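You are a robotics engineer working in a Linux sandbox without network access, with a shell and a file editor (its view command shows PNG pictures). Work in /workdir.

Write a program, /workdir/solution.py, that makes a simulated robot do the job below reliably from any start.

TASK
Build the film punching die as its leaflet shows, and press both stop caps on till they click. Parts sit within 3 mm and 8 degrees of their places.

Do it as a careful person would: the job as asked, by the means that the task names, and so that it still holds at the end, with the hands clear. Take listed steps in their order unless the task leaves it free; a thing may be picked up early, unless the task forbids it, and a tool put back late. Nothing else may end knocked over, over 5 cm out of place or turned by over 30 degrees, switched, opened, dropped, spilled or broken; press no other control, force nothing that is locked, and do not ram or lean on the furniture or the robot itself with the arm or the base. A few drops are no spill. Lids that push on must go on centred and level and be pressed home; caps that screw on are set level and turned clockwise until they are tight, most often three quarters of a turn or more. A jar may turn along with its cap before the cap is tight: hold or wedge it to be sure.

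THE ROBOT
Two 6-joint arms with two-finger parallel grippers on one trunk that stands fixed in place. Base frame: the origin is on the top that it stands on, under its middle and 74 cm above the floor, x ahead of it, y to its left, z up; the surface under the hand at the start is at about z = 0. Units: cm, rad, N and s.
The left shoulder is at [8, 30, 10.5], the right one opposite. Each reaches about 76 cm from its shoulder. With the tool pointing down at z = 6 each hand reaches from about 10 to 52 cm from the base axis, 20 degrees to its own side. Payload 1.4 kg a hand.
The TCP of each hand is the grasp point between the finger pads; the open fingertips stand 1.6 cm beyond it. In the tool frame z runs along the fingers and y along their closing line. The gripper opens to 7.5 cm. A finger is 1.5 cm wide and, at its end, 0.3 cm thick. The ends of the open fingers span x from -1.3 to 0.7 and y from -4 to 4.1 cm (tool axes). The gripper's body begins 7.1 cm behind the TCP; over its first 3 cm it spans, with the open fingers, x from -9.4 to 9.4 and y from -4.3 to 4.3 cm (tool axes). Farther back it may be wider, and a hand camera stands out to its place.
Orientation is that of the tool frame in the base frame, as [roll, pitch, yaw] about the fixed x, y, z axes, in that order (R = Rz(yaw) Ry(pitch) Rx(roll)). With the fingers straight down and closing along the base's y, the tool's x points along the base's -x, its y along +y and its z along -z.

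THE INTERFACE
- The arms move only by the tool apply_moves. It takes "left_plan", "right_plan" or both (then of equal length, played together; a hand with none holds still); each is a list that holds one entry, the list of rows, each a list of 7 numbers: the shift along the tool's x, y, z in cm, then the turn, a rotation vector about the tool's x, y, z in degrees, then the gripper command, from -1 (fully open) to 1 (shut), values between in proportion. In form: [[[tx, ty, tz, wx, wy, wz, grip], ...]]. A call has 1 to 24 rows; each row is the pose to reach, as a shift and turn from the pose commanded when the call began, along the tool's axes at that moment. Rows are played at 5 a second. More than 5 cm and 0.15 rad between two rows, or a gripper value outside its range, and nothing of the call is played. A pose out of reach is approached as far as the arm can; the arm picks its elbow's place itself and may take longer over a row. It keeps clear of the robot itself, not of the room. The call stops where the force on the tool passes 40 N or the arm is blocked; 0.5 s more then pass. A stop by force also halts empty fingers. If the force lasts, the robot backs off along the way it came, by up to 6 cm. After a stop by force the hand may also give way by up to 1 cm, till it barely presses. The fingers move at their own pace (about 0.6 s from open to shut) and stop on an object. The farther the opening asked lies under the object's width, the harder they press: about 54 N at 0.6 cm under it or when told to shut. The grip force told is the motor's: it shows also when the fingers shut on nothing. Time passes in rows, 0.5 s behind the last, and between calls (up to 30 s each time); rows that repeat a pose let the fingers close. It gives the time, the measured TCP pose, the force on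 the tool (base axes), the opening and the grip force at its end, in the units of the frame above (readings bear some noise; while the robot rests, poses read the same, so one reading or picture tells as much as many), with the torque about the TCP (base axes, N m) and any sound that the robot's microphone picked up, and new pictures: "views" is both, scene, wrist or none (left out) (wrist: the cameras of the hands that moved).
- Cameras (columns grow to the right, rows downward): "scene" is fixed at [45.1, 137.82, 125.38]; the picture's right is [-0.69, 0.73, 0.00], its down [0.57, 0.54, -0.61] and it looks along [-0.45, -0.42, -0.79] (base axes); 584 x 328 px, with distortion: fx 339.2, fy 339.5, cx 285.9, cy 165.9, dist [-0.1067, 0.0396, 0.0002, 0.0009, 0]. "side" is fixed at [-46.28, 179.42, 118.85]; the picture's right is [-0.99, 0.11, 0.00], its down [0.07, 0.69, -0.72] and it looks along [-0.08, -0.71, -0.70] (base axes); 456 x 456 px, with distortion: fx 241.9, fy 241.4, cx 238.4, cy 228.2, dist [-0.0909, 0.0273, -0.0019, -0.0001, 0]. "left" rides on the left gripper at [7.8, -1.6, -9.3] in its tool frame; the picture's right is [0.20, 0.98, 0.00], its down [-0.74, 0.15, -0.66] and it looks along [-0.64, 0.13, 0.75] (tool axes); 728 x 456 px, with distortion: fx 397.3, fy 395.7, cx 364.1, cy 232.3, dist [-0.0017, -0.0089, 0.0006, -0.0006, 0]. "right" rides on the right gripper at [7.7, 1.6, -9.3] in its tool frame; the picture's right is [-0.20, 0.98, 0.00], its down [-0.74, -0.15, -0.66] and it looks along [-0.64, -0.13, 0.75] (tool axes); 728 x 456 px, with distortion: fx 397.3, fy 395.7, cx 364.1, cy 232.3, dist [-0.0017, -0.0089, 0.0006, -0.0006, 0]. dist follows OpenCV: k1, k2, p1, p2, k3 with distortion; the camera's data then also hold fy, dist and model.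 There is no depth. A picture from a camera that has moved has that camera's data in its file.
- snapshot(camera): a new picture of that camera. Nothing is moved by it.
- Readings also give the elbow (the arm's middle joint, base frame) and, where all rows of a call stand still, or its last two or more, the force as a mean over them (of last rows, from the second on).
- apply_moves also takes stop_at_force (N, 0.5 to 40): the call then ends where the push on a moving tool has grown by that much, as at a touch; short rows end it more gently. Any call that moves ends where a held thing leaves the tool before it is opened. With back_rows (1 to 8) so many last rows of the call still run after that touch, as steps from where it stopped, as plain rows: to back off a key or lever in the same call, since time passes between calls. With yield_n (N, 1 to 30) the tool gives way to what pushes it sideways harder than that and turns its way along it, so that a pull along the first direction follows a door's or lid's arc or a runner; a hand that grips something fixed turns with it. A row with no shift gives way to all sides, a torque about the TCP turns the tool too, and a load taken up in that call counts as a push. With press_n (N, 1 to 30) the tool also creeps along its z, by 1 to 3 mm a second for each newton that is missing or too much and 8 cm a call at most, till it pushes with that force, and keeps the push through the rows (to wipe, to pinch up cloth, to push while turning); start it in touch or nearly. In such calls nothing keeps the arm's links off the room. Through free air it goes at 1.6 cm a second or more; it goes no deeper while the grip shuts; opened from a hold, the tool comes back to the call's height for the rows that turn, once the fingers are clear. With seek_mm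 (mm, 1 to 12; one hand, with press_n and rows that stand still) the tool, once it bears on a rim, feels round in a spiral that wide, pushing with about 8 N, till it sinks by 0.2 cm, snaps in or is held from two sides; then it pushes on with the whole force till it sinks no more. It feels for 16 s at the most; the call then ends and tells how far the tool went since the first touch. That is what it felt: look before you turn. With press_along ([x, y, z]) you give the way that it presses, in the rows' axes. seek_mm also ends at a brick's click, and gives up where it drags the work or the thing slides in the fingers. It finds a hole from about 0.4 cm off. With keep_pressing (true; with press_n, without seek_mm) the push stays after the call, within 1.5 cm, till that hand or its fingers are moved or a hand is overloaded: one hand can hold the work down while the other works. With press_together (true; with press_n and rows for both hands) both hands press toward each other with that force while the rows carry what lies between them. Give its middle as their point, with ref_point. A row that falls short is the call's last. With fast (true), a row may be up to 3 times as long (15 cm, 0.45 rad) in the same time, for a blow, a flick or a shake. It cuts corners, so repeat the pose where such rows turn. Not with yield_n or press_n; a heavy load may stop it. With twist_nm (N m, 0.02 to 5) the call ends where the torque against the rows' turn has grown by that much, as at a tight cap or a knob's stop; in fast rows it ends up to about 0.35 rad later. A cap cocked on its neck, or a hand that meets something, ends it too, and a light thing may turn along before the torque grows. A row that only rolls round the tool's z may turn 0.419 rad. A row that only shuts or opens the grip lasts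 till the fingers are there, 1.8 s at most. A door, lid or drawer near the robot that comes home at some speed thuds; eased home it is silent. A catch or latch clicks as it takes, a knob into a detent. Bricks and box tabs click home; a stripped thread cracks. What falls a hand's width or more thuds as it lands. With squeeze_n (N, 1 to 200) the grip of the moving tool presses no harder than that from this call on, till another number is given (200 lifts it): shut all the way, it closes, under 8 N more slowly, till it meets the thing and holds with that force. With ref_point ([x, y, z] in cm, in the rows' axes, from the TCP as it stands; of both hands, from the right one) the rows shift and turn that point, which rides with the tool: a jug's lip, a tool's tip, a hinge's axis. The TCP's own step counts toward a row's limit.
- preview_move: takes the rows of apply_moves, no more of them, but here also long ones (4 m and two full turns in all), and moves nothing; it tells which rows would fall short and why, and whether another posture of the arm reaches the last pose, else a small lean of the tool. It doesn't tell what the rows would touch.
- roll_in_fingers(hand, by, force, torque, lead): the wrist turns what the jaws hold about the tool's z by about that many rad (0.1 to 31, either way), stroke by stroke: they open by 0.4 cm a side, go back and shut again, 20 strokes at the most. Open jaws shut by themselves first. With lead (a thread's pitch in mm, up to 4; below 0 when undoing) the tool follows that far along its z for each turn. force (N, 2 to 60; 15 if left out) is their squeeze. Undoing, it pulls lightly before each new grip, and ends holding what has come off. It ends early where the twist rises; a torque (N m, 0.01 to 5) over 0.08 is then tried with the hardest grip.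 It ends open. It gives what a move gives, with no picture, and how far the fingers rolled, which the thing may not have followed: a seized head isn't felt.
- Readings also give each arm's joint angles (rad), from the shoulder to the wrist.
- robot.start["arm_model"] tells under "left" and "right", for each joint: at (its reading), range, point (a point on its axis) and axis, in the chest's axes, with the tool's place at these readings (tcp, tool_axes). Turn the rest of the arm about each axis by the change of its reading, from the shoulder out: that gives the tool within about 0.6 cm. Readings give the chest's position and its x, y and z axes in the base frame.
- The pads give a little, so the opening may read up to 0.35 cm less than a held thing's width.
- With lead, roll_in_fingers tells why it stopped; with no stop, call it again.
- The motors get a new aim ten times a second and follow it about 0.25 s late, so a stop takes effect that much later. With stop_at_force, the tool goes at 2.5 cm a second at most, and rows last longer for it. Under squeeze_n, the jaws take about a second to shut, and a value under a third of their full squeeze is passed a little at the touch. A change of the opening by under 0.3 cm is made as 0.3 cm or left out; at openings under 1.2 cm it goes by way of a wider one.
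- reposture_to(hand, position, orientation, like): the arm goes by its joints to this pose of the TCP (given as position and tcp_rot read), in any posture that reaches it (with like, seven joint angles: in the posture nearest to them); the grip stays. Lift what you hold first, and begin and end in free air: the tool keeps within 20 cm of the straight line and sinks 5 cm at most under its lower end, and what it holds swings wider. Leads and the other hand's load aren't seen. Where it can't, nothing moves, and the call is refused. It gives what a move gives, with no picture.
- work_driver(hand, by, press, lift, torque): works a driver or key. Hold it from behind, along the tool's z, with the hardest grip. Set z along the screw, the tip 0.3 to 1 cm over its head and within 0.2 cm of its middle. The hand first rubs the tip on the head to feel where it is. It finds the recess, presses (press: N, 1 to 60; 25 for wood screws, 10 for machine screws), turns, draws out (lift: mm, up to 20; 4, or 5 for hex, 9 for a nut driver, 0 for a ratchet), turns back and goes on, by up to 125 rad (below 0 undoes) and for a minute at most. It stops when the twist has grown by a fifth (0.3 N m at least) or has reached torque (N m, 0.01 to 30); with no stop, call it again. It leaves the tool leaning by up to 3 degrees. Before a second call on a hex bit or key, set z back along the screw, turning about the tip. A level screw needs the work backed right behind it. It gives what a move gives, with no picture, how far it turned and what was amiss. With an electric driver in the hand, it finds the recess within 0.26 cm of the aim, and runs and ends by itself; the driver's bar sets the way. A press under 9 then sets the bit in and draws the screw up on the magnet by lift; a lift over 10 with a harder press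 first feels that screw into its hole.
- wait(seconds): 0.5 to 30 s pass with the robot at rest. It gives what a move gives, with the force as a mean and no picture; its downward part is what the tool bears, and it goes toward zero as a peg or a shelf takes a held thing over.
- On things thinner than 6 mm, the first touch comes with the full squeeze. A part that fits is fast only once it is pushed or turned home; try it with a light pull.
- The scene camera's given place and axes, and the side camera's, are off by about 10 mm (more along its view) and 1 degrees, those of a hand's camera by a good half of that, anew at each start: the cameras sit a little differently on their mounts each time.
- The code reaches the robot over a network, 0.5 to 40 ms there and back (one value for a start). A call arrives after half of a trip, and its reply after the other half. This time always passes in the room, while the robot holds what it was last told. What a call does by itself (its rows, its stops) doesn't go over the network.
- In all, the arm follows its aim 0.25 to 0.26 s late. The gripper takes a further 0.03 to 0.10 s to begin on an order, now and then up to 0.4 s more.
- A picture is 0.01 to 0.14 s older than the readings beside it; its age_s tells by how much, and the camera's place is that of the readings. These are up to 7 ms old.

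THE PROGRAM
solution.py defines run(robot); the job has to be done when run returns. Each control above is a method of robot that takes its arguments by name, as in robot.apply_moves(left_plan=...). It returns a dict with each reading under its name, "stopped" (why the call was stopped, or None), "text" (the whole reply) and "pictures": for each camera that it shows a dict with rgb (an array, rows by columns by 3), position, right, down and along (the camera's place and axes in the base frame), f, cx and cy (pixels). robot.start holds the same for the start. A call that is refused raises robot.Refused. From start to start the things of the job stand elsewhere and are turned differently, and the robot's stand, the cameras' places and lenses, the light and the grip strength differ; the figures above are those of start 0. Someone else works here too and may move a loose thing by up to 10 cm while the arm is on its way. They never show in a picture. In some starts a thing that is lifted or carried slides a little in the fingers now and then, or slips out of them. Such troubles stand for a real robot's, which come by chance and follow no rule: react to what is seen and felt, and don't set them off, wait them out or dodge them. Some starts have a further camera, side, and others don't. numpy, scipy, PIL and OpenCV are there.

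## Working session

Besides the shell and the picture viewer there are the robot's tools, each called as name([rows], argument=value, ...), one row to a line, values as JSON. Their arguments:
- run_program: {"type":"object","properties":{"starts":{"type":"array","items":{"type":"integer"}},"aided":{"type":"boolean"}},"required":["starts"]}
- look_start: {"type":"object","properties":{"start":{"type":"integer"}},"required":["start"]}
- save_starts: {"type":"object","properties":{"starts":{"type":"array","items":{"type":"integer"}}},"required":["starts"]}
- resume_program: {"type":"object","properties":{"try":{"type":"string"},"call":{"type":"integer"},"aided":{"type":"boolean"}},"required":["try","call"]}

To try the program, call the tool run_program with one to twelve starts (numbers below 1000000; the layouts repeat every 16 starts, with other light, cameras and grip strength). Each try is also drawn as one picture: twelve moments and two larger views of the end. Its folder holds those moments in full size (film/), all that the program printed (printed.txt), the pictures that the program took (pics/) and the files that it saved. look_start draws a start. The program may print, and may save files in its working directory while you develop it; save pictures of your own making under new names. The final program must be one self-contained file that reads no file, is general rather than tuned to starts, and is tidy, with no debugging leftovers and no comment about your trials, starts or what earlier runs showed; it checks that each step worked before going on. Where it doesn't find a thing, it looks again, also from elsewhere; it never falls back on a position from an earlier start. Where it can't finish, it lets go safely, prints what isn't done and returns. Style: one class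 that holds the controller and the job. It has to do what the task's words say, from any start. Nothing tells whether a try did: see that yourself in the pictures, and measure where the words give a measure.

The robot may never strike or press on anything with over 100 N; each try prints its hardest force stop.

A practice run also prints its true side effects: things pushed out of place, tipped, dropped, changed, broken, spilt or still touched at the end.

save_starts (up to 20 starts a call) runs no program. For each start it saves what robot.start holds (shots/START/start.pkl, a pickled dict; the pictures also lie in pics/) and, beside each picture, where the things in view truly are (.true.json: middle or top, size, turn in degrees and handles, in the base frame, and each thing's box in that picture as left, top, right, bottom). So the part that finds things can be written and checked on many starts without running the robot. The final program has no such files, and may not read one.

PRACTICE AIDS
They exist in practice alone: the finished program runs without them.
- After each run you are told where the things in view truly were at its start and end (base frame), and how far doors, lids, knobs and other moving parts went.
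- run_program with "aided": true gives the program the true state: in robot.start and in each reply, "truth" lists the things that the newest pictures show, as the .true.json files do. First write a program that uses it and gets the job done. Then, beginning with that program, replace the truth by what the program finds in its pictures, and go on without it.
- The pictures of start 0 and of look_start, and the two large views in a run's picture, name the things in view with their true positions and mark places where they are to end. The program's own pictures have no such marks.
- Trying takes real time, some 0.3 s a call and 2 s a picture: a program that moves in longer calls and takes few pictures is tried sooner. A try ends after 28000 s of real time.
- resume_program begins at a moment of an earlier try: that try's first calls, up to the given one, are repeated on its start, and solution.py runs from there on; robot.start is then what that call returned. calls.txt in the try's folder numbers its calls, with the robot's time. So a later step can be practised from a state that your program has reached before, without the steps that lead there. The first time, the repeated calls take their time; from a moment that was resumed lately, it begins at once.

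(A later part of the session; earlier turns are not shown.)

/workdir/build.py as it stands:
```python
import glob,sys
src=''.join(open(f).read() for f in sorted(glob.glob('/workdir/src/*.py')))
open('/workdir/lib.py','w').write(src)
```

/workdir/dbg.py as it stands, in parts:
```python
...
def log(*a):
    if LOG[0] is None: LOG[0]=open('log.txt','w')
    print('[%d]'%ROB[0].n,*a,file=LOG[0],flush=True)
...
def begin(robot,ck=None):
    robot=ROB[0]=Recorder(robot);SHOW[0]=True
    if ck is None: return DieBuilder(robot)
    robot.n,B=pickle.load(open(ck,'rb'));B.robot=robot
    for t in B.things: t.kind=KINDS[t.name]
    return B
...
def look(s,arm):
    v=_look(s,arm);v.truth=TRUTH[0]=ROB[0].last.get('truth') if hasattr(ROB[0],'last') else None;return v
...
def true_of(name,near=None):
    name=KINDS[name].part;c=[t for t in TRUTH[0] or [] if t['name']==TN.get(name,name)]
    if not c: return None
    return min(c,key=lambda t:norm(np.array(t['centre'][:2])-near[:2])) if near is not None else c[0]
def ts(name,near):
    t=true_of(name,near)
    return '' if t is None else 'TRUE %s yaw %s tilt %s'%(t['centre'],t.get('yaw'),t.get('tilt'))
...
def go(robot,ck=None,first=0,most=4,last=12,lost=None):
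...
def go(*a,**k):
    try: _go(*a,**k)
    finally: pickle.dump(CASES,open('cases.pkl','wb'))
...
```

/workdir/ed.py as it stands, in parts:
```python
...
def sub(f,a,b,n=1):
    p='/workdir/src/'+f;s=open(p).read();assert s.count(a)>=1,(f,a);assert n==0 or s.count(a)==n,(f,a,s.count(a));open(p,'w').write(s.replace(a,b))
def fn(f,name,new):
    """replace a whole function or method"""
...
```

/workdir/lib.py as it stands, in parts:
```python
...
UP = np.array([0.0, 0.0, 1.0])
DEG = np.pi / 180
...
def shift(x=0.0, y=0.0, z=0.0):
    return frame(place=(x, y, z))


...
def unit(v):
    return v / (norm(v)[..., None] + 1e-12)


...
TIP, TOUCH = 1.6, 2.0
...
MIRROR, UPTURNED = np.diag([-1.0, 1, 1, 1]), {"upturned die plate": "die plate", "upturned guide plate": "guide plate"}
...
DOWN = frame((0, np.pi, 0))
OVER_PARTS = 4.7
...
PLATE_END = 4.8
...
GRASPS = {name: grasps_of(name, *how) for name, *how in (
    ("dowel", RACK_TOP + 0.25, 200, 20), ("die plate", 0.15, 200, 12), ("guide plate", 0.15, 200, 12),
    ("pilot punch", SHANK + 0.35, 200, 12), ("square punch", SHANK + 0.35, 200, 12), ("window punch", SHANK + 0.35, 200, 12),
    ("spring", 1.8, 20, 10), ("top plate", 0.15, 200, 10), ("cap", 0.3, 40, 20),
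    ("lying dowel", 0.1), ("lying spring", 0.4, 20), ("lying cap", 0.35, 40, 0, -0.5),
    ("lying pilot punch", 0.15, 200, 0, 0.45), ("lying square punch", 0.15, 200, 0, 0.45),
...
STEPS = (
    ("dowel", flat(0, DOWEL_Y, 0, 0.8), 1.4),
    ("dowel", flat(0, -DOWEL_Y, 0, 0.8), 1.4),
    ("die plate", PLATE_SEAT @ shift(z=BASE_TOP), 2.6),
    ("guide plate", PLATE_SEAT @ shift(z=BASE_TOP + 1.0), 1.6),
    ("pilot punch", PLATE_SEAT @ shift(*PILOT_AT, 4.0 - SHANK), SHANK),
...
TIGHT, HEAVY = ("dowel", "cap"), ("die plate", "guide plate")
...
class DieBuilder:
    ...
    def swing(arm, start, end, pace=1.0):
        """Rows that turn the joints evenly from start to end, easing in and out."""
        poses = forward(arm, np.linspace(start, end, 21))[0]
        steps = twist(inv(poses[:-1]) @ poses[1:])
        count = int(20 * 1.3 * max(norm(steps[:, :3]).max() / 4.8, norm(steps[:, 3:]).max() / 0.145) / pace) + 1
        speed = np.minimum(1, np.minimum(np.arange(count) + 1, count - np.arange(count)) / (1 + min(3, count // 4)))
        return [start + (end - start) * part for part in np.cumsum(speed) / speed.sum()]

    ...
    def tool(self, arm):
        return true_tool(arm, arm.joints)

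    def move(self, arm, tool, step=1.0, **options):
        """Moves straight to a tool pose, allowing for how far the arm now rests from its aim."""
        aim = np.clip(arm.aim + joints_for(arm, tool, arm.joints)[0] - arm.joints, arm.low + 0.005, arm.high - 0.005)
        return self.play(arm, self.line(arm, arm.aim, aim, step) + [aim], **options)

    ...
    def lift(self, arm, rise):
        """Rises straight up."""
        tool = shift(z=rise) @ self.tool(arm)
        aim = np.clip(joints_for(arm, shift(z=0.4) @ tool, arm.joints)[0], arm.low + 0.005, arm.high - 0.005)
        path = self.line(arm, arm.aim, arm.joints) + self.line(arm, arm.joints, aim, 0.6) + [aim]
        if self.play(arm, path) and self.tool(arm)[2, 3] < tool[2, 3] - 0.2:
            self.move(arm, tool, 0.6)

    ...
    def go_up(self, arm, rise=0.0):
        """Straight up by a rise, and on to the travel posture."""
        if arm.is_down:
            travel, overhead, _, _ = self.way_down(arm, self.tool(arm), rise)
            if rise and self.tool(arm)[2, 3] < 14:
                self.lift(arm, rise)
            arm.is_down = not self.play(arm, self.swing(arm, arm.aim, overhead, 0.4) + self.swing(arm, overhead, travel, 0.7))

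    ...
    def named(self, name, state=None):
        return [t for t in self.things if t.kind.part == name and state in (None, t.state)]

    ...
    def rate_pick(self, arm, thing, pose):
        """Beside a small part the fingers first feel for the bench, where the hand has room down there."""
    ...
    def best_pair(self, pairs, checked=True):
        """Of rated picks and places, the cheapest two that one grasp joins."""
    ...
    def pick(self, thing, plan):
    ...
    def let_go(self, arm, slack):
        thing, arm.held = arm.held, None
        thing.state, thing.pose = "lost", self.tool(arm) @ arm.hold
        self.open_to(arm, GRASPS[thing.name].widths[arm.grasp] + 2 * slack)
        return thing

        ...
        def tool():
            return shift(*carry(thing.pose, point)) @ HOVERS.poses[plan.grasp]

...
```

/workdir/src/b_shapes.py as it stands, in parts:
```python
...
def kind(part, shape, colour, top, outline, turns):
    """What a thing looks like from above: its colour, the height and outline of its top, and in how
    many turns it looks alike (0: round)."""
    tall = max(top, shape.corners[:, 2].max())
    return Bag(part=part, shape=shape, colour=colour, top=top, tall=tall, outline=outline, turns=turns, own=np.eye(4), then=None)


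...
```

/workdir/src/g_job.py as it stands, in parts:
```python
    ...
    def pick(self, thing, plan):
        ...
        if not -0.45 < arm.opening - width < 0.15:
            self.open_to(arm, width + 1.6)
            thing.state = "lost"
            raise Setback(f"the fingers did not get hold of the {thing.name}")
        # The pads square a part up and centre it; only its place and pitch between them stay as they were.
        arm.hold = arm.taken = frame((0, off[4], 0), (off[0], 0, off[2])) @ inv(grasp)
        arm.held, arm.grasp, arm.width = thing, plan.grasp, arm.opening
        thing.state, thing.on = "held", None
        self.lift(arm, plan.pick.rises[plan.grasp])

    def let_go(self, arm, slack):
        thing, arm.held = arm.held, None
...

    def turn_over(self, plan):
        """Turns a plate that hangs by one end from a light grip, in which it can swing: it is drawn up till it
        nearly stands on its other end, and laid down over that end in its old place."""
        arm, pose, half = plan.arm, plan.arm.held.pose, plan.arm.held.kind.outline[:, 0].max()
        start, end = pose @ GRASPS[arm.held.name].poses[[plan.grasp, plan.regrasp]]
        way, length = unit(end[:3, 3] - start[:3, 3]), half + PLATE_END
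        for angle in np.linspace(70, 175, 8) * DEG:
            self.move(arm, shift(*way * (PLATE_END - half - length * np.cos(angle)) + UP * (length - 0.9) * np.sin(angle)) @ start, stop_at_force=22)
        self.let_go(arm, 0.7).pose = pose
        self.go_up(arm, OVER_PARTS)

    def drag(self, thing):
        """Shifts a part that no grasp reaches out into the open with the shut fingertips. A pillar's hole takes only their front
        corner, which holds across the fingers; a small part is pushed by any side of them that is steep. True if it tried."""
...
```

```bash
cd /workdir && cat dbg.py e8.py stub.py; grep -n "UPTURNED\|MIRROR" src/*.py | cut -c1-220; ls runs/046_start288; grep -n "STEP [23]\|PLAN guide\|PLAN die" runs/046_*/log.txt | cut -c1-170
```

```text
"""dev hooks: logging, overlays, checkpoints"""
import sys,os,pickle,time; sys.path.insert(0,'/workdir')
from lib import *
import lib
from rec import *
np.set_printoptions(precision=2,suppress=True,linewidth=200)
LOG=[None];ROB=[None];T0=time.time()
def log(*a):
    if LOG[0] is None: LOG[0]=open('log.txt','w')
    print('[%d]'%ROB[0].n,*a,file=LOG[0],flush=True)
class Abort(BaseException): pass
NSET=[0,4]
def draw(view,cam,movers,blockers=[],scale=2,gamma=.8,im=None,col=(0,255,0)):
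    if im is None:
        im=cv2.resize(np.ascontiguousarray(view.rgb[...,::-1]).clip(0,255).astype('u1'),None,fx=scale,fy=scale,interpolation=cv2.INTER_CUBIC)
        im=(255*(im/255.)**gamma).astype('u1')
    for sh,M in movers:
        P=carry(M,edge_samples(sh,carry(inv(M),cam[:3,3]))[0]);P=P[in_sight(view,cam,P,blockers,movers)]
        for p in project(view,cam,P)[0]: cv2.circle(im,tuple(np.round(((p+.5)*scale-.5)*16).astype(int)),12,col,-1,cv2.LINE_AA,4)
    return im
def tw(x): return '(%.2f %.2f %.2f|%.1f %.1f %.1f)'%(*x[:3],*(x[3:]/DEG))
SHOW=[False];OV={}
_fit=lib.fit
def fit(sights,origin,spread,seed=0):
    f=_fit(sights,origin,spread,seed)
    if SHOW[0] and len(sights)==1:
        v,cam,mv,bl=sights[0];name=[k for k,K in KINDS.items() if K.shape is mv[0][0]]
        log('   fit',*name,tw(f.x),'%.2f/%d'%(f.share,f.count))
        n=ROB[0].n;im=OV.get(n);OV.clear();OV[n]=draw(v,cam,[(s,f.move@M) for s,M in mv],bl,im=im,col=(0,255,0) if im is None else (0,0,255))
        os.makedirs('ov',exist_ok=True);cv2.imwrite('ov/%04d.jpg'%n,OV[n],[1,92])
    return f
lib.fit=fit
def quiet(name):
    g=getattr(DieBuilder,name)
    def w(s,*a,**k):
        o=SHOW[0];SHOW[0]=False
        try: return g(s,*a,**k)
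        finally: SHOW[0]=o
    setattr(DieBuilder,name,w)
for n in('survey','find_parts','measure_marks','candidates'): quiet(n)
_read=DieBuilder.read
SKIP=('left_','right_','chest','time_s','left joints','right joints','stops so far')
def read(s,r):
    _read(s,r)
    for l in r.get('text','').split('\n'):
        if l and not l.startswith(SKIP) and ROB[0] is not None: log('   >>',l.split('; the commanded')[0].replace('the force on the tool changed by as much as was asked','force'))
DieBuilder.read=read
def checkpoint(B,name):
    r=B.robot;B.robot=None;rep=B.reply;B.reply=None;pickle.dump((ROB[0].n,B),open(f'ck_{name}.pkl','wb'));B.robot=r;B.reply=rep;log('CHECKPOINT',name)
def begin(robot,ck=None):
    robot=ROB[0]=Recorder(robot);SHOW[0]=True
    if ck is None: return DieBuilder(robot)
    robot.n,B=pickle.load(open(ck,'rb'));B.robot=robot
    for t in B.things: t.kind=KINDS[t.name]
    return B
TN={'dowel':'steel dowel','die plate':'black die plate','guide plate':'brass guide plate','spring':'yellow die spring','top plate':'red top plate','cap':'black stop cap'}
TRUTH=[None]
_look=DieBuilder.look
def look(s,arm):
    v=_look(s,arm);v.truth=TRUTH[0]=ROB[0].last.get('truth') if hasattr(ROB[0],'last') else None;return v
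DieBuilder.look=look
def true_of(name,near=None):
    name=KINDS[name].part;c=[t for t in TRUTH[0] or [] if t['name']==TN.get(name,name)]
    if not c: return None
    return min(c,key=lambda t:norm(np.array(t['centre'][:2])-near[:2])) if near is not None else c[0]
def ts(name,near):
    t=true_of(name,near)
    return '' if t is None else 'TRUE %s yaw %s tilt %s'%(t['centre'],t.get('yaw'),t.get('tilt'))
def wrap(name,before=None,after=None):
    g=getattr(DieBuilder,name,None)
    if g is None: return
    def w(s,*a,**k):
        if before: before(s,*a,**k)
        try: r=g(s,*a,**k)
        except Setback as e:
            if not hasattr(e,'told'):
                e.told=1;log('SETBACK',e);NSET[0]+=1
                if NSET[0]>=NSET[1]: raise Abort()
            raise
        if after: after(s,r,*a,**k)
        return r
    setattr(DieBuilder,name,w)
def _inst(s,name,seat,rise):
    SHOW[0]=True
    k=[i for i,st in enumerate(STEPS) if st[1] is seat][0];checkpoint(s,k);log('STEP',k,name,'t=%.0f real %.0f'%(ROB[0].time,time.time()-T0))
wrap('install',_inst)
def _plan(s,p,th,*a):
    if p is None: return log('PLAN none')
    g=GRASPS[th.name].poses[p.grasp]
    log('PLAN',th.name,th.pose[:2,3],p.arm.hand,'cost %.1f'%p.cost,'pitch %.2f'%-np.arcsin(g[2,0]),'grasp',p.grasp,p.regrasp,'STAGE %s %s'%(p.place.spot[:2,3],p.place.then) if p.place.spot is not None else '')
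wrap('plan',None,_plan)
def _hold(s,arm): return tw(twist(arm.hold@GRASPS[arm.held.name].poses[arm.grasp]))
wrap('pick',None,lambda s,r,th,p:log('PICKED width %.2f'%p.arm.width,'hold',_hold(s,p.arm)))
wrap('press',None,lambda s,r,arm,tool,f,*a:log('  press',f,'dz %.2f'%(s.tool(arm)[2,3]-tool[2,3]),'F',arm.force))
wrap('offset',None,lambda s,r,v,goal,*a:log('  offset',r,'hold',_hold(s,s.arms[v.hand]),ts(s.arms[v.hand].held.name,(v.tool@s.arms[v.hand].hold)[:3,3])))
wrap('enter',None,lambda s,r,*a:log('ENTERED'))
wrap('height_over_seat',None,lambda s,r,v,th:log('HEIGHT',th.name,r if r is None else round(r,2),ts(th.name,th.pose[:3,3])))
wrap('search',lambda s,*a:log('SEARCH',*a))
wrap('put_aside',lambda s,*a:log('PUT ASIDE'))
wrap('set_down',lambda s,*a:log('SET DOWN'))
wrap('tamp',lambda s,*a:log('TAMP'));wrap('seat');wrap('come_down');wrap('go_up')
wrap('find_parts',None,lambda s,r,v,*a:log('THINGS',[(t.name,t.state,t.pose[:2,3].round(1).tolist()) for t in s.things if not a or t.state=='loose' and t is s.things[-1]]))
def _id(s,r,name,place):
    SHOW[0]=True;t=s.things[-1];log('IDENTIFIED',place,*((t.name,t.pose[:2,3],'%.0f'%(yaw_of(t.pose)/DEG)) if r else ('nothing',)),ts(name,place))
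wrap('identify',lambda s,*a:SHOW.__setitem__(0,False),_id)
wrap('find_changes',None,lambda s,r,v:log('CHANGES',r))

def go(robot,ck=None,first=0,most=4,last=12,lost=None):
    NSET[1]=most;B=begin(robot,ck)
    if lost is not None:
        ROB[0].n=lost;B.read(robot.start)
        for A in B.arms.values(): A.aim=A.joints
        pl=(B.base.pose@STEPS[first][1])[:2,3];t=min(B.named(STEPS[first][0],'loose'),key=lambda t:norm(t.pose[:2,3]-pl));t.state='lost';t.pose=flat(*pl)
    if ck:
        DieBuilder.take_stock=lambda s:None;lib.STEPS=STEPS[first:last]
    try: B.build()
    except Abort: print('aborted')
    log('END t=%.0f real %.0f'%(ROB[0].time,time.time()-T0))
CASES=[]
def true_pose(B,name,near):
    """true pose of a part in the program's frame (upright parts: place only), by way of the base"""
    off=OFF[int(os.getcwd().split('start')[-1].split('_')[0])%16];real=flat(27.5,40.5+off)
    t=true_of(name,carry(real@inv(B.base.pose),near))
    return None if t is None else (carry(B.base.pose@inv(real),t['centre']),t)
OFF=[0,-30,-10,-30,-40,0,-20,-40,-40,-40,-10,-30,-10,-30,-40,-30]
def case(kind,B,v,**k):
    CASES.append(dict(kind=kind,n=ROB[0].n,hand=v.hand,mount=B.arms[v.hand].mount,tool=v.tool,opening=v.opening,joints=v.joints,**k))
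def _c_off(s,r,v,goal,*a):
    A=s.arms[v.hand];case('hold',s,v,name=A.held.name,first=A.first,hold=A.hold,grasp=GRASPS[A.held.name].poses[A.grasp],true=true_pose(s,A.held.name,(v.tool@A.hold)[:3,3]),off=r)
wrap('offset',None,_c_off)
def _c_see(s,v):
    A=s.arms[v.hand]
    if getattr(A,'first_of',None) is not A.width or not hasattr(A,'first'): A.first,A.first_of=A.taken,A.width
wrap('see_hold',_c_see)
LASTV=[None]
wrap('look',None,lambda s,v,arm:LASTV.__setitem__(0,v))
def _c_h(s,r,arm,th):
    case('seated',s,LASTV[0],name=th.name,pose=th.pose,true=true_pose(s,th.name,th.pose[:3,3]),things=[(t.name,t.pose) for t in s.things if t is not th and t.state not in('lost','held')],r=r)
wrap('height_over_seat',None,_c_h)
_go=go
def go(*a,**k):
    try: _go(*a,**k)
    finally: pickle.dump(CASES,open('cases.pkl','wb'))
wrap('ways_out',None,lambda s,r,th:log('WAYS',th.name,th.pose[:3,3],th.pose[:3,2],r))
wrap('drag',lambda s,th:log('DRAG',ts(th.name,th.pose[:3,3])),lambda s,r,th:log('DRAGGED',r))
wrap('low_way',None,lambda s,r,*a:log('LOW',r and len(r)))
_settle=DieBuilder.settle
def _settle2(s,arm,tool,*a):
    try: return _settle(s,arm,tool,*a)
    except Setback:
        if arm.joints is not None:
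            q,m=joints_for(arm,tool,arm.joints);log('SETTLE off',tw(twist(inv(s.tool(arm))@tool)),'at',s.tool(arm)[:3,3],'joints',arm.joints,'aim',arm.aim,'want',q,'miss %.2f'%m)
        raise
DieBuilder.settle=_settle2
wrap('turn_over',lambda s,*a:log('TURN OVER'))
"""recovery test: lets plates go on the way to the base"""
from dbg import *
import dbg
def run(robot,steps=(2,3,9),ck=None,first=0,last=12):
    start=int(os.getcwd().split('start')[-1].split('_')[0]);rnd=np.random.default_rng(start)
    todo=set(steps)
    seat=DieBuilder.seat
    def w(s,plan,st,rise):
        k=[i for i,x in enumerate(STEPS) if x[1] is st][0];A=plan.arm
        if k in todo:
            todo.discard(k);s.regard(plan);s.make_way(A)
            tool=s.base.pose@st@inv(A.hold);travel,over,near,_=s.way_down(A,tool,rise+1.2)
            path=A.held.name in HEAVY and s.low_way(A,tool)
            if path: path=path+s.line(A,path[-1],joints_for(A,shift(z=1.)@true_tool(A,near),near)[0],.6)+[near]*4
            else:
                s.go_up(A);path=s.swing(A,A.aim,travel)+s.swing(A,travel,over,.7)+s.swing(A,over,near,.4)
            d=np.array([norm((true_tool(A,q)@A.hold)[:2,3]-s.base.pose[:2,3]) for q in path])
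            want=rnd.uniform(1.5,16);n=int(np.argmax(d<want))
            A.is_down=True
            if n>3: s.play(A,path[:n-3])
            path=path[max(n-3,0):n+4];m=min(n,3)
            rows=s.rows(A,path,1.)
            for r in rows[A.hand+'_plan'][0][max(m-1,0):]: r[6]=grip_for(A.width+1.5)
            log('DROP',A.held.name,'at',(true_tool(A,path[m])@A.hold)[:3,3],'base',s.base.pose[:2,3])
            s.read(s.robot.apply_moves(**rows,views='none'));A.aim=A.joints
            oc=s.come_down
            def cd(*a):
                del s.come_down;s.open_to(A,0);return oc(*a)
            s.come_down=cd
        return seat(s,plan,st,rise)
    DieBuilder.seat=w
    go(robot,ck,first,most=14,last=last)
import sys; sys.path.insert(0,'/workdir')
from dbg import *
def run(robot):
    go(robot,most=7)
src/b_shapes.py:295:MIRROR, UPTURNED = np.diag([-1.0, 1, 1, 1]), {"upturned die plate": "die plate", "upturned guide plate": "guide plate"}
src/b_shapes.py:296:KINDS.update({name: Bag(**dict(vars(KINDS[part]), shape=moved(KINDS[part].shape, MIRROR), own=MIRROR)) for name, part in UPTURNED.items()})
src/d_grasps.py:23:    slides, mirror = ((-PLATE_END, PLATE_END), -1) if name in UPTURNED else ((0, -2.5, 2.5) if long else (0,), 1)
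src/e_control.py:15:MARKS = ("base", "rack", "die plate", "guide plate", "top plate", *UPTURNED)
src/f_plan.py:15:        upturned = [name for name, part in UPTURNED.items() if part in wanted and self.named(part, "lost")]
src/f_plan.py:262:        if thing.name in UPTURNED:
src/g_job.py:432:                if plan.arm.held.name in UPTURNED:
calls.pkl
calls.txt
cases.pkl
ck_0.pkl
ck_1.pkl
ck_10.pkl
ck_11.pkl
ck_2.pkl
ck_3.pkl
ck_4.pkl
ck_5.pkl
ck_6.pkl
ck_7.pkl
ck_8.pkl
ck_9.pkl
film
film.png
log.txt
ov
pics
printed.txt
solution.py
runs/046_start288/log.txt:132:[138] STEP 2 die plate t=201 real 248
runs/046_start288/log.txt:133:[140] PLAN die plate [33.08 64.49] left cost 4.0 pitch 0.00 grasp 24 24 
runs/046_start288/log.txt:165:[175] STEP 3 guide plate t=255 real 320
runs/046_start288/log.txt:166:[177] PLAN guide plate [ 9.32 52.22] left cost 2.8 pitch 0.00 grasp 0 0 
runs/046_start289/log.txt:100:[101] STEP 2 die plate t=168 real 208
runs/046_start289/log.txt:101:[104] PLAN die plate [34.89 37.68] left cost 3.1 pitch 0.00 grasp 0 0 
runs/046_start289/log.txt:122:[121] PLAN die plate [44.7  38.26] left cost 4.4 pitch 0.00 grasp 0 0 
runs/046_start289/log.txt:152:[158] STEP 3 guide plate t=259 real 313
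runs/046_start289/log.txt:153:[162] PLAN guide plate [13.32  7.33] left cost 3.7 pitch 0.17 grasp 3 3 
runs/046_start290/log.txt:108:[118] STEP 2 die plate t=184 real 226
runs/046_start290/log.txt:109:[120] PLAN die plate [34.61 56.44] left cost 3.3 pitch 0.00 grasp 0 0 
runs/046_start290/log.txt:144:[162] STEP 3 guide plate t=245 real 303
runs/046_start290/log.txt:145:[164] PLAN guide plate [14.34 46.94] left cost 2.3 pitch 0.00 grasp 0 0 
runs/046_start291/log.txt:152:[145] STEP 2 die plate t=226 real 272
runs/046_start291/log.txt:153:[148] PLAN die plate [13.72  2.3 ] left cost 6.8 pitch -0.35 grasp 36 36 
runs/046_start291/log.txt:218:[200] STEP 3 guide plate t=304 real 365
runs/046_start291/log.txt:219:[206] PLAN guide plate [34.19 30.05] left cost 1.9 pitch 0.00 grasp 24 24 STAGE [28.   34.67] guide plate
runs/046_start291/log.txt:230:[233] PLAN guide plate [28.05 34.74] left cost 2.8 pitch 0.00 grasp 0 0 
runs/046_start292/log.txt:100:[112] STEP 2 die plate t=176 real 223
runs/046_start292/log.txt:101:[119] PLAN die plate [36.79 20.75] left cost 2.1 pitch 0.00 grasp 24 24 STAGE [28.   28.89] die plate
runs/046_start292/log.txt:112:[147] PLAN die plate [27.82 28.87] left cost 3.2 pitch 0.00 grasp 0 0 
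runs/046_start292/log.txt:142:[182] STEP 3 guide plate t=289 real 367
runs/046_start292/log.txt:143:[222] PLAN guide plate [9.77 5.66] left cost 5.8 pitch 0.35 grasp 34 34 STAGE [28.   22.87] guide plate
runs/046_start292/log.txt:154:[253] PLAN guide plate [27.99 22.98] left cost 3.2 pitch 0.00 grasp 0 0 
runs/046_start293/log.txt:108:[137] STEP 2 die plate t=198 real 239
runs/046_start293/log.txt:109:[139] PLAN die plate [26.4  60.51] left cost 3.5 pitch 0.00 grasp 0 0 
runs/046_start293/log.txt:145:[182] STEP 3 guide plate t=264 real 322
runs/046_start293/log.txt:146:[184] PLAN guide plate [13.34 45.67] left cost 2.4 pitch 0.00 grasp 24 24 
runs/046_start294/log.txt:80:[105] STEP 2 die plate t=166 real 211
runs/046_start294/log.txt:81:[107] PLAN die plate [39.96 36.3 ] left cost 3.2 pitch 0.00 grasp 0 0 
runs/046_start294/log.txt:113:[143] STEP 3 guide plate t=224 real 288
runs/046_start294/log.txt:114:[145] PLAN guide plate [22.96 41.37] left cost 2.5 pitch 0.00 grasp 0 0 
runs/046_start295/log.txt:90:[101] STEP 2 die plate t=162 real 204
runs/046_start295/log.txt:91:[104] PLAN die plate [31.2  22.91] left cost 4.1 pitch 0.00 grasp 0 0 
runs/046_start295/log.txt:124:[143] STEP 3 guide plate t=232 real 288
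runs/046_start295/log.txt:125:[147] PLAN guide plate [16.58 20.83] left cost 1.2 pitch 0.00 grasp 24 24 STAGE [18.   19.93] guide plate
runs/046_start295/log.txt:136:[173] PLAN guide plate [17.96 19.95] left cost 3.0 pitch 0.00 grasp 0 0 
runs/046_start299/log.txt:103:[102] STEP 2 die plate t=168 real 202
runs/046_start299/log.txt:104:[105] PLAN die plate [40.71 30.1 ] left cost 3.7 pitch 0.00 grasp 0 0 
runs/046_start299/log.txt:137:[141] STEP 3 guide plate t=222 real 267
runs/046_start299/log.txt:138:[143] PLAN guide plate [12.43  7.71] left cost 2.7 pitch 0.00 grasp 0 0 
runs/046_start301/log.txt:98:[107] STEP 2 die plate t=174 real 223
runs/046_start301/log.txt:99:[114] PLAN die plate [40.85 21.5 ] left cost 2.7 pitch 0.00 grasp 24 24 STAGE [36.   31.02] die plate
runs/046_start301/log.txt:110:[144] PLAN die plate [36.13 31.11] left cost 3.1 pitch 0.00 grasp 0 0 
runs/046_start301/log.txt:143:[181] STEP 3 guide plate t=284 real 363
runs/046_start301/log.txt:144:[183] PLAN guide plate [20.22 32.05] left cost 5.7 pitch -0.35 grasp 36 36 
runs/046_start302/log.txt:93:[104] STEP 2 die plate t=169 real 214
runs/046_start302/log.txt:94:[107] PLAN die plate [40.39 15.29] left cost 4.2 pitch 0.00 grasp 0 0 
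runs/046_start302/log.txt:126:[145] STEP 3 guide plate t=236 real 305
runs/046_start302/log.txt:127:[149] PLAN guide plate [12.62 11.11] left cost 1.6 pitch 0.00 grasp 24 24 STAGE [14.    9.96] guide plate
runs/046_start302/log.txt:138:[177] PLAN guide plate [13.85 10.07] left cost 3.3 pitch 0.00 grasp 0 0 
runs/046_start303/log.txt:111:[119] STEP 2 die plate t=187 real 228
runs/046_start303/log.txt:112:[122] PLAN die plate [ 8.26 14.85] left cost 2.5 pitch 0.00 grasp 0 0 
runs/046_start303/log.txt:122:[160] PLAN die plate [ 8.13 14.65] left cost 6.9 pitch -0.17 grasp 8 8 
runs/046_start303/log.txt:167:[208] STEP 3 guide plate t=270 real 335
runs/046_start303/log.txt:168:[210] PLAN guide plate [27.31 31.64] left cost 2.7 pitch 0.00 grasp 0 0 
```

```bash
cd /workdir && sed -n 230,296p src/b_shapes.py; grep -n "TOUCH\b" src/b_shapes.py src/c_vision.py src/d_arm.py | head; cat > e9.py <<'EOF'
"""pivot experiment"""
from dbg import *
import dbg
def run(robot,ck,squeezes=(10,),top=175,drag=0.0,give=0.0):
    B=begin(robot,ck);name='guide plate';th=B.named(name,'loose')[0]
    GRASPS[name]=GRASPS['upturned guide plate']
    for sq in squeezes:
        GRASPS[name].squeeze=sq
        plan=B.best_pair([(B.rate_pick(a,th,th.pose),)*2 for a in B.arms.values()])
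        A=plan.arm;lift=B.lift;B.lift=lambda arm,r:None if arm.held else lift(arm,r)
        B.pick(th,plan);del B.lift
        pose,half=th.pose,th.kind.outline[:,0].max()
        start,end=pose@GRASPS[name].poses[[plan.grasp,plan.regrasp]]
        start=B.tool(A);way=unit((end-pose@GRASPS[name].poses[plan.grasp])[:3,3]);length=half+PLATE_END
        log('EXP',sq,'half',half,'way',way,'start',start[:3,3],'pitch',GRASPS[name].pitches[plan.grasp],ts(name,pose[:3,3]))
        B.look(A);t0=np.array(true_of(name)['centre'])
        try:
            angs=list(range(10,top+1,10));angs+=angs[-2::-2]+[0] if top<90 else []
            for a in angs:
                a=a*DEG;L=length-give*np.sin(a)
                B.move(A,shift(*way*(length-L*np.cos(a))+UP*L*np.sin(a))@start,stop_at_force=22)
                B.look(A);t=true_of(name)
                d=(B.tool(A)-start)[:3,3]
                if t:
                    c=np.array(t['centre'])-t0;ti=(t.get('tilt') or 0)*DEG
                    p=np.array([d@way-PLATE_END-c@way,d[2]-c[2]]);u=np.array([np.cos(ti),-np.sin(ti)]);n=np.array([np.sin(ti),np.cos(ti)])
                    log('ARC %.0f tilt %s hand %.2f %.2f centre %.2f %.2f  grip along %.2f over %.2f'%(a/DEG,t.get('tilt'),d@way,d[2],c@way,c[2],p@u,p@n),'F',A.force,'w',A.opening)
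                else: log('ARC %.0f'%(a/DEG),d,'F',A.force,'w',A.opening)
            B.let_go(A,.7);th.pose=pose;th.state='loose';B.go_up(A,OVER_PARTS);B.look(A);log('AFTER',ts(name,pose[:3,3]))
        except Setback as e:
            B.look(A);log('LOST',e,ts(name,pose[:3,3]));th.pose=pose;th.state='loose';B.go_up(A,OVER_PARTS)
EOF
cat > solution.py <<'EOF'
import sys; sys.path.insert(0,'/workdir')
import e9
def run(robot):
    e9.run(robot,'/workdir/runs/046_start295/ck_3.pkl',(10,20,35),80)
EOF
python3 build.py
```

```text
    """Points on the fingers and on the underside of the gripper and its camera, in the tool frame."""
    points = [(x, y, -7.1) for x in np.linspace(-9.4, 1.5, 8) for y in np.linspace(-4.3, 4.3, 6)]
    points += [(x, y, z) for x, z in ((3, -8), (4.6, -8), (6.2, -8), (7.8, -7.8), (9.6, -9.0)) for y in np.linspace(-3, 3, 5)]
    for h in (TIP - TOUCH, 0, 0.5, 1.1, 1.8, 2.7, 3.6, 4.5, 5.5, 6.5):
        back, thick = -0.8 - 1.32 * max(h, 0), np.interp(h, FINGER[:, 0], FINGER[:, 3])
        points += [(x, side * (opening / 2 + y), TIP - h) for x in np.linspace(back, 0.7, 3 + int(1.3 * h)) for y in (-0.1, thick) for side in (-1, 1)]
    return np.array(points)


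# Points round and under each of the wrist's joints, with room to spare.
WRIST = np.vstack([np.c_[circle(0, 0, 7.5, 10), np.full(10, -3.5)], np.c_[circle(0, 0, 3, 6), np.full(6, -6)]])


def kind(part, shape, colour, top, outline, turns):
    """What a thing looks like from above: its colour, the height and outline of its top, and in how
    many turns it looks alike (0: round)."""
    tall = max(top, shape.corners[:, 2].max())
    return Bag(part=part, shape=shape, colour=colour, top=top, tall=tall, outline=outline, turns=turns, own=np.eye(4), then=None)


BLOCKS = {"square punch": (1.5, 1.5), "window punch": (3.0, 2.6)}
KINDS = {name: kind(name, *looks) for name, *looks in (
    ("base", base_shape(), "pale", BASE_TOP, oblong(0, 0, 8.4, 19.2), 2),
    ("rack", rack_shape(), "pale", RACK_TOP, oblong(0, 0, 8.8, 13.2), 1),
    ("dowel", dowel_shape(), "pale", 4.0, circle(0, 0, 0.4), 0),
    ("die plate", plate_shape(1.0), "dark", 1.0, oblong(0, 0, 12, 5.6), 1),
    ("guide plate", plate_shape(0.8), "yellow", 0.8, oblong(0, 0, 12, 5.6), 1),
    ("pilot punch", pilot_shape(), "pale", PUNCH_TALL, circle(0, 0, 0.65), 0),
    ("square punch", block_punch_shape(1.5, 1.5), "pale", PUNCH_TALL, oblong(0, 0, 1.5, 1.5), 4),
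    ("window punch", block_punch_shape(3.0, 2.6), "pale", PUNCH_TALL, oblong(0, 0, 3.0, 2.6), 2),
    ("spring", spring_shape(), "yellow", 3.7, circle(0, 0, 1.05), 0),
    ("top plate", top_plate_shape(), "red", 1.2, oblong(0, 0, 18.4, 4.8), 2),
    ("cap", cap_shape(), "dark", 1.6, circle(0, 0, 1.0), 0))}


def fallen(part, quarters, yaw, turns, then):
    """A small part that has been yawed and then tipped over about y by quarter turns. One quarter turn
    back makes it the kind named by then. The part's own frame lies at the pose own."""
    upright = KINDS[part]
    width = np.ptp(upright.outline @ flat(0, 0, yaw)[:2, :2].T, axis=0)
    turn = frame((0, quarters * np.pi / 2, 0)) @ flat(0, 0, yaw)
    if quarters == 1:
        own, outline = shift(-upright.tall / 2, 0, width[0] / 2) @ turn, oblong(0, 0, upright.tall, width[1])
        top = width[0] * (1 if upright.turns else 0.7)
    else:
        own, outline, top = shift(z=upright.tall) @ turn, oblong(0, 0, *width) if turns else upright.outline, upright.tall
    shape = block_punch_shape(*BLOCKS[part], own) if part in BLOCKS else moved(pilot_shape(0.15) if part == "pilot punch" else upright.shape, own)
    out = kind(part, shape, upright.colour, top, outline, turns)
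    out.own, out.then = own, then
    return out


KINDS.update({f"{how} {part}": fallen(part, *rest) for how, part, *rest in (
    ("lying", "dowel", 1, 0, 2, "dowel"),
    ("lying", "spring", 1, 0, 2, "spring"),
    ("lying", "cap", 1, 0, 1, "cap"),
    ("lying", "pilot punch", 1, 0, 1, "pilot punch"),
    ("lying", "square punch", 1, 0, 1, "square punch"),
    ("lying", "window punch", 1, np.pi / 2, 1, "window punch"),
    ("edgewise", "window punch", 1, 0, 1, "window punch"),
    ("upturned", "cap", 2, 0, 0, "lying cap"),
    ("upturned", "pilot punch", 2, 0, 0, "lying pilot punch"),
    ("upturned", "square punch", 2, 0, 4, "lying square punch"),
    ("upturned", "window punch", 2, np.pi / 2, 2, "lying window punch"))})
# A plate that lies upside down looks like its mirror image.
MIRROR, UPTURNED = np.diag([-1.0, 1, 1, 1]), {"upturned die plate": "die plate", "upturned guide plate": "guide plate"}
KINDS.update({name: Bag(**dict(vars(KINDS[part]), shape=moved(KINDS[part].shape, MIRROR), own=MIRROR)) for name, part in UPTURNED.items()})
src/b_shapes.py:165:TIP, TOUCH = 1.6, 2.0
src/b_shapes.py:233:    for h in (TIP - TOUCH, 0, 0.5, 1.1, 1.8, 2.7, 3.6, 4.5, 5.5, 6.5):
```

resume_program(try="046_start295", call=143, aided=true)

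```text
start 295: the program ran to its end; ended at 356 s after 145 calls; force stops 0; side effects: none; picture: runs/049_start295/film.png
truly, at the start (base frame, cm): black die plate middle [32.2, 23.4, 0.5], turned 108.0 degrees; brass guide plate middle [17.6, 21.3, 0.4], turned 164.0 degrees; red top plate middle [42.7, 3.4, 0.6], turned -80.0 degrees; window punch middle [40.2, -17.8, 1.7], turned -163.0 degrees; pilot punch middle [47.0, -12.9, 1.7], turned 24.0 degrees; yellow die spring middle [14.1, -1.9, 1.9], turned 38.0 degrees; yellow die spring middle [20.6, -11.8, 1.9], turned 4.0 degrees; black stop cap middle [51.0, -22.3, 0.9], turned 17.0 degrees; cracked screen middle [25.5, -39.5, 1.6], turned -87.0 degrees; red plug middle [34.0, 46.3, 0.6], turned 180.0 degrees; silver thumb nut middle [28.0, -53.4, 4.9], turned -90.0 degrees; punching die leaflet middle [61.3, 9.6, 13.3], turned -88.0 degrees; black front bezel middle [28.0, -59.0, 3.8], turned -90.0 degrees; new screen middle [28.0, -59.0, 2.6], turned -90.0 degrees; panel back case middle [28.0, -59.0, 2.9], turned -90.0 degrees; display leaflet middle [58.9, -59.0, 13.3], turned -90.0 degrees
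truly, at the end (base frame, cm): black die plate middle [27.5, 0.4, 2.7], turned -90.0 degrees; brass guide plate middle [17.4, 21.7, 0.4], turned 163.0 degrees; red top plate middle [42.7, 3.4, 0.6], turned -80.0 degrees; window punch middle [40.2, -17.8, 1.7], turned -163.0 degrees; square punch middle [54.6, -19.9, 1.7], turned 85.0 degrees; pilot punch middle [47.0, -12.9, 1.7], turned 24.0 degrees; steel dowel middle [27.5, 5.5, 2.8], turned 179.0 degrees; yellow die spring middle [14.1, -1.9, 1.9], turned 38.0 degrees; steel dowel middle [27.5, -4.5, 2.8], turned -29.0 degrees; yellow die spring middle [20.6, -11.8, 1.9], turned 4.0 degrees; black stop cap middle [51.0, -22.3, 0.9], turned 17.0 degrees; cracked screen middle [25.5, -39.5, 1.6], turned -87.0 degrees; silver thumb nut middle [28.0, -53.4, 4.9], turned -90.0 degrees; black front bezel middle [28.0, -59.0, 3.8], turned -90.0 degrees; clear cover window middle [28.0, -59.0, 3.2], turned -90.0 degrees; new screen middle [28.0, -59.0, 2.6], turned -90.0 degrees
```

```bash
cd /workdir; grep -E "EXP|ARC|AFTER|LOST|SETBACK|>>" runs/049_start295/log.txt | cut -c1-170
```

```text
[159] EXP 10 half 6.0 way [ 0.96 -0.28  0.  ] start [12.33 22.04  2.29] pitch -0.35 TRUE [17.6, 21.3, 0.4] yaw 164.0 tilt 0
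[162] ARC 10 tilt 7 hand 0.14 1.27 centre 0.10 0.70  grip along -4.79 over -0.02 F [-0.4  0.3 -4.4] w 5.6
[164] ARC 20 tilt 20 hand 0.80 3.66 centre 0.41 2.00  grip along -4.71 over 0.05 F [-0.2  0.4 -3.9] w 5.6
[166] ARC 30 tilt 30 hand 1.64 5.41 centre 0.85 3.00  grip along -4.68 over 0.08 F [-1.8 -0.3 -3.4] w 5.6
[168] ARC 40 tilt 39 hand 2.62 6.88 centre 1.39 3.80  grip along -4.71 over 0.15 F [-1.1 -0.6 -4. ] w 5.6
[170] ARC 50 tilt 49 hand 3.91 8.15 centre 2.02 4.50  grip along -4.66 over 0.19 F [-1.9  0.9 -3.6] w 5.6
[172] ARC 60 tilt 60 hand 5.46 9.33 centre 2.78 5.00  grip along -4.81 over 0.33 F [-2.1  0.9 -3.6] w 5.6
[174] ARC 70 tilt 70 hand 7.23 10.12 centre 3.70 5.40  grip along -4.87 over 0.42 F [-2.4  1.2 -1.9] w 5.6
[176] ARC 80 tilt 78 hand 9.02 10.52 centre 4.74 5.60  grip along -4.92 over 0.51 F [-0.8  0.2 -2.9] w 5.6
[178] ARC 70 tilt 72 hand 7.77 10.28 centre 4.11 5.50  grip along -4.90 over 0.40 F [ 1.2 -1.1 -0.9] w 5.6
[180] ARC 50 tilt 49 hand 3.69 8.31 centre 1.90 4.50  grip along -4.84 over 0.23 F [-3.2  0.5 -3.3] w 5.6
[182] ARC 30 tilt 30 hand 1.19 5.64 centre 0.47 3.00  grip along -4.85 over 0.25 F [ 1.9 -0.9 -1.1] w 5.6
[184] ARC 10 tilt 9 hand -0.35 2.00 centre -0.41 1.00  grip along -4.84 over 0.25 F [-1.1  0.8 -0.1] w 5.6
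[186] ARC 0 tilt 0 hand -0.23 0.40 centre -0.22 0.00  grip along -4.81 over 0.40 F [-2.  -0.4  3.1] w 5.6
[190] AFTER TRUE [17.5, 21.4, 0.4] yaw 164.0 tilt 0
[208] EXP 20 half 6.0 way [ 0.96 -0.28  0.  ] start [12.23 22.18  2.38] pitch -0.35 TRUE [17.5, 21.4, 0.4] yaw 164.0 tilt 0
[211] ARC 10 tilt 7 hand 0.16 1.27 centre 0.12 0.70  grip along -4.80 over -0.01 F [ 0.5  0.1 -4. ] w 5.6
[213] ARC 20 tilt 19 hand 0.81 3.57 centre 0.44 2.00  grip along -4.70 over 0.04 F [-1.  -0.3 -3.7] w 5.6
[215] ARC 30 tilt 30 hand 1.71 5.41 centre 0.98 3.00  grip along -4.73 over 0.05 F [-1.4  0.1 -3.4] w 5.6
[217] ARC 40 tilt 40 hand 2.67 6.90 centre 1.42 3.80  grip along -4.71 over 0.09 F [-3.5  0.4 -2.6] w 5.6
[219] ARC 50 tilt 50 hand 3.89 8.21 centre 1.96 4.50  grip along -4.68 over 0.19 F [-2.1  0.  -3.9] w 5.6
[221] ARC 60 tilt 57 hand 5.42 9.31 centre 2.88 5.20  grip along -4.68 over 0.35 F [-1.8  0.  -4.3] w 5.6
[223] ARC 70 tilt 58 hand 7.15 10.01 centre 4.58 5.80  grip along -4.76 over 0.34 F [-1.9  0.4 -4.1] w 5.6
[225] ARC 80 tilt 65 hand 9.47 10.30 centre 6.45 5.80  grip along -4.83 over 0.29 F [-2.8  0.7 -4.3] w 5.6
[227] ARC 70 tilt 69 hand 7.68 10.08 centre 4.18 5.40  grip along -4.83 over 0.46 F [ 2.2 -0.5 -1.9] w 5.6
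[229] ARC 50 tilt 51 hand 4.21 8.48 centre 2.29 4.60  grip along -4.82 over 0.21 F [ 2.9  0.2 -0.8] w 5.6
[231] ARC 30 tilt 29 hand 1.21 5.49 centre 0.54 2.80  grip along -4.92 over 0.35 F [ 1.5 -0.8 -1.7] w 5.6
[233] ARC 10 tilt 9 hand -0.25 2.14 centre -0.22 1.00  grip along -4.95 over 0.37 F [ 3.8 -2.3 -0.6] w 5.6
[235] ARC 0 tilt 0 hand -0.45 0.44 centre -0.41 0.00  grip along -4.83 over 0.44 F [ 1.1 -0.5  0.6] w 5.6
[239] AFTER TRUE [17.2, 21.6, 0.4] yaw 163.0 tilt 0
[257] EXP 35 half 6.0 way [ 0.96 -0.29  0.  ] start [11.98 22.47  2.29] pitch -0.35 TRUE [17.2, 21.6, 0.4] yaw 163.0 tilt 0
[260] ARC 10 tilt 3 hand 0.36 1.35 centre 0.41 1.00  grip along -4.87 over 0.09 F [-0.2 -0.8 -4.8] w 5.6
[262] ARC 20 tilt 4 hand 0.70 3.69 centre 0.71 3.40  grip along -4.82 over -0.05 F [-0.2 -0.7 -5.1] w 5.6
[264] ARC 30 tilt 3 hand 1.46 5.34 centre 1.40 5.10  grip along -4.75 over -0.01 F [ 0.1 -0.4 -4.6] w 5.6
[266] ARC 40 tilt 3 hand 2.53 7.11 centre 2.54 6.80  grip along -4.83 over 0.06 F [-1.7 -0.8 -4.6] w 5.6
[268] ARC 50 tilt 4 hand 3.82 8.21 centre 3.78 7.90  grip along -4.77 over -0.02 F [-2.1  0.2 -4.5] w 5.6
[270] ARC 60 tilt 4 hand 5.43 9.39 centre 5.37 9.10  grip along -4.74 over -0.04 F [-2.6  0.3 -5.3] w 5.6
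[272] ARC 70 tilt 4 hand 7.12 10.16 centre 7.11 9.90  grip along -4.80 over -0.08 F [-3.   0.4 -5.1] w 5.6
[274] ARC 80 tilt 3 hand 9.24 10.35 centre 9.23 10.20  grip along -4.79 over -0.10 F [-1.8  0.9 -5.1] w 5.6
[276] ARC 70 tilt 4 hand 7.37 10.28 centre 7.30 10.00  grip along -4.74 over -0.06 F [-0.7  2.  -4. ] w 5.6
[278] ARC 50 tilt 4 hand 3.76 8.38 centre 3.75 8.10  grip along -4.80 over -0.06 F [ 3.  -1.2 -3.8] w 5.6
[280] ARC 30 tilt 4 hand 1.49 5.34 centre 1.53 5.00  grip along -4.86 over -0.00 F [ 1.3 -0.8 -3.2] w 5.6
[282] ARC 10 tilt 3 hand 0.23 2.10 centre 0.32 1.80  grip along -4.90 over 0.05 F [ 1.3 -0.6 -2.7] w 5.6
[284] ARC 0 tilt 1 hand 0.05 0.23 centre 0.19 0.10  grip along -4.94 over 0.04 F [-1.3  0.1  0.8] w 5.6
[288] AFTER TRUE [17.4, 21.7, 0.4] yaw 163.0 tilt 0
```

```bash
cd /workdir && cp -r src src_old11 && cat ed.py | head -30 && python3 - <<'EOF'
from ed import *
fn('g_job.py','turn_over','''    def turn_over(self, plan):
        """Turns over a plate that is held by one end in a light grip, in which it can swing. It is raised till
        it nearly stands, carried back by its length, and laid down over its lower end into its old place."""
        arm, pose, start = plan.arm, plan.arm.held.pose, self.tool(plan.arm)
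        way, length = unit((pose - start @ inv(DOWN @ shift(z=-TOUCH)))[:3, 3] @ pose[:3, 0] * pose[:3, 0]), np.ptp(arm.held.kind.outline[:, 0])
        radius = length / 2 + PLATE_END
        stages = [(0, angle, 0) for angle in range(10, 81, 10)] + [(0, 80, 1.5), (length, 80, 1.5)] + [(length, angle, 0) for angle in range(80, 171, 10)]
        for back, angle, rise in stages:
            ahead, up = radius * (1 - np.cos(angle * DEG)) - back, (radius - 0.4) * np.sin(angle * DEG) + rise
            self.move(arm, shift(*ahead * way + up * UP) @ start, stop_at_force=22)
        self.let_go(arm, 0.7).pose = pose
        self.go_up(arm, OVER_PARTS)
''')
sub('g_job.py',"way, length = unit((pose - start @ inv(DOWN @ shift(z=-TOUCH)))[:3, 3] @ pose[:3, 0] * pose[:3, 0]), np.ptp(arm.held.kind.outline[:, 0])",
"way, length = pose[:3, 0] * np.sign((pose - start)[:3, 3] @ pose[:3, 0]), np.ptp(arm.held.kind.outline[:, 0])")
sub('g_job.py',"""        self.lift(arm, plan.pick.rises[plan.grasp])

    def let_go""","""        if thing.name not in UPTURNED:
            self.lift(arm, plan.pick.rises[plan.grasp])

    def let_go""")
EOF
python3 build.py
cat > e10.py <<'EOF'
"""recovery test: flips the plates before their steps"""
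from dbg import *
import dbg
def run(robot,ck=None,first=0,last=4):
    install=DieBuilder.install
    def w(s,name,seat,rise):
        if name in HEAVY and s.named(name,'loose'):
            th=s.named(name,'loose')[0];up='upturned '+name
            keep=GRASPS[name];GRASPS[name]=GRASPS[up];UPTURNED[name]=name
            try:
                plan=s.plan(th,None,0)
                if plan:
                    log('FLIP',name);s.pick(th,plan);s.turn_over(plan);s.look(plan.arm);log('FLIPPED',ts(name,th.pose[:3,3]))
            except Setback as e: log('FLIP failed',e)
            finally: GRASPS[name]=keep;del UPTURNED[name]
        return install(s,name,seat,rise)
    DieBuilder.install=w
    go(robot,ck,first,most=8,last=last) if ck else (setattr(lib,'STEPS',STEPS[:last]),go(robot,most=8))
EOF
echo 'import sys; sys.path.insert(0,"/workdir")
from e10 import run' > solution.py
```

```text
import re
def sub(f,a,b,n=1):
    p='/workdir/src/'+f;s=open(p).read();assert s.count(a)>=1,(f,a);assert n==0 or s.count(a)==n,(f,a,s.count(a));open(p,'w').write(s.replace(a,b))
def fn(f,name,new):
    """replace a whole function or method"""
    p='/workdir/src/'+f;s=open(p).read()
    m=re.search(r'^( *)def '+name+r'\(.*?(?=\n+\1(def |@|# ---)|\n\n+[^ \n]|\n*\Z)',s,re.S|re.M);assert m,(f,name)
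    a=m.start()
    if not new.strip():
        open(p,'w').write(s[:a].rstrip('\n')+s[m.end():]);return
    open(p,'w').write(s[:a]+new.strip('\n')+s[m.end():])
```

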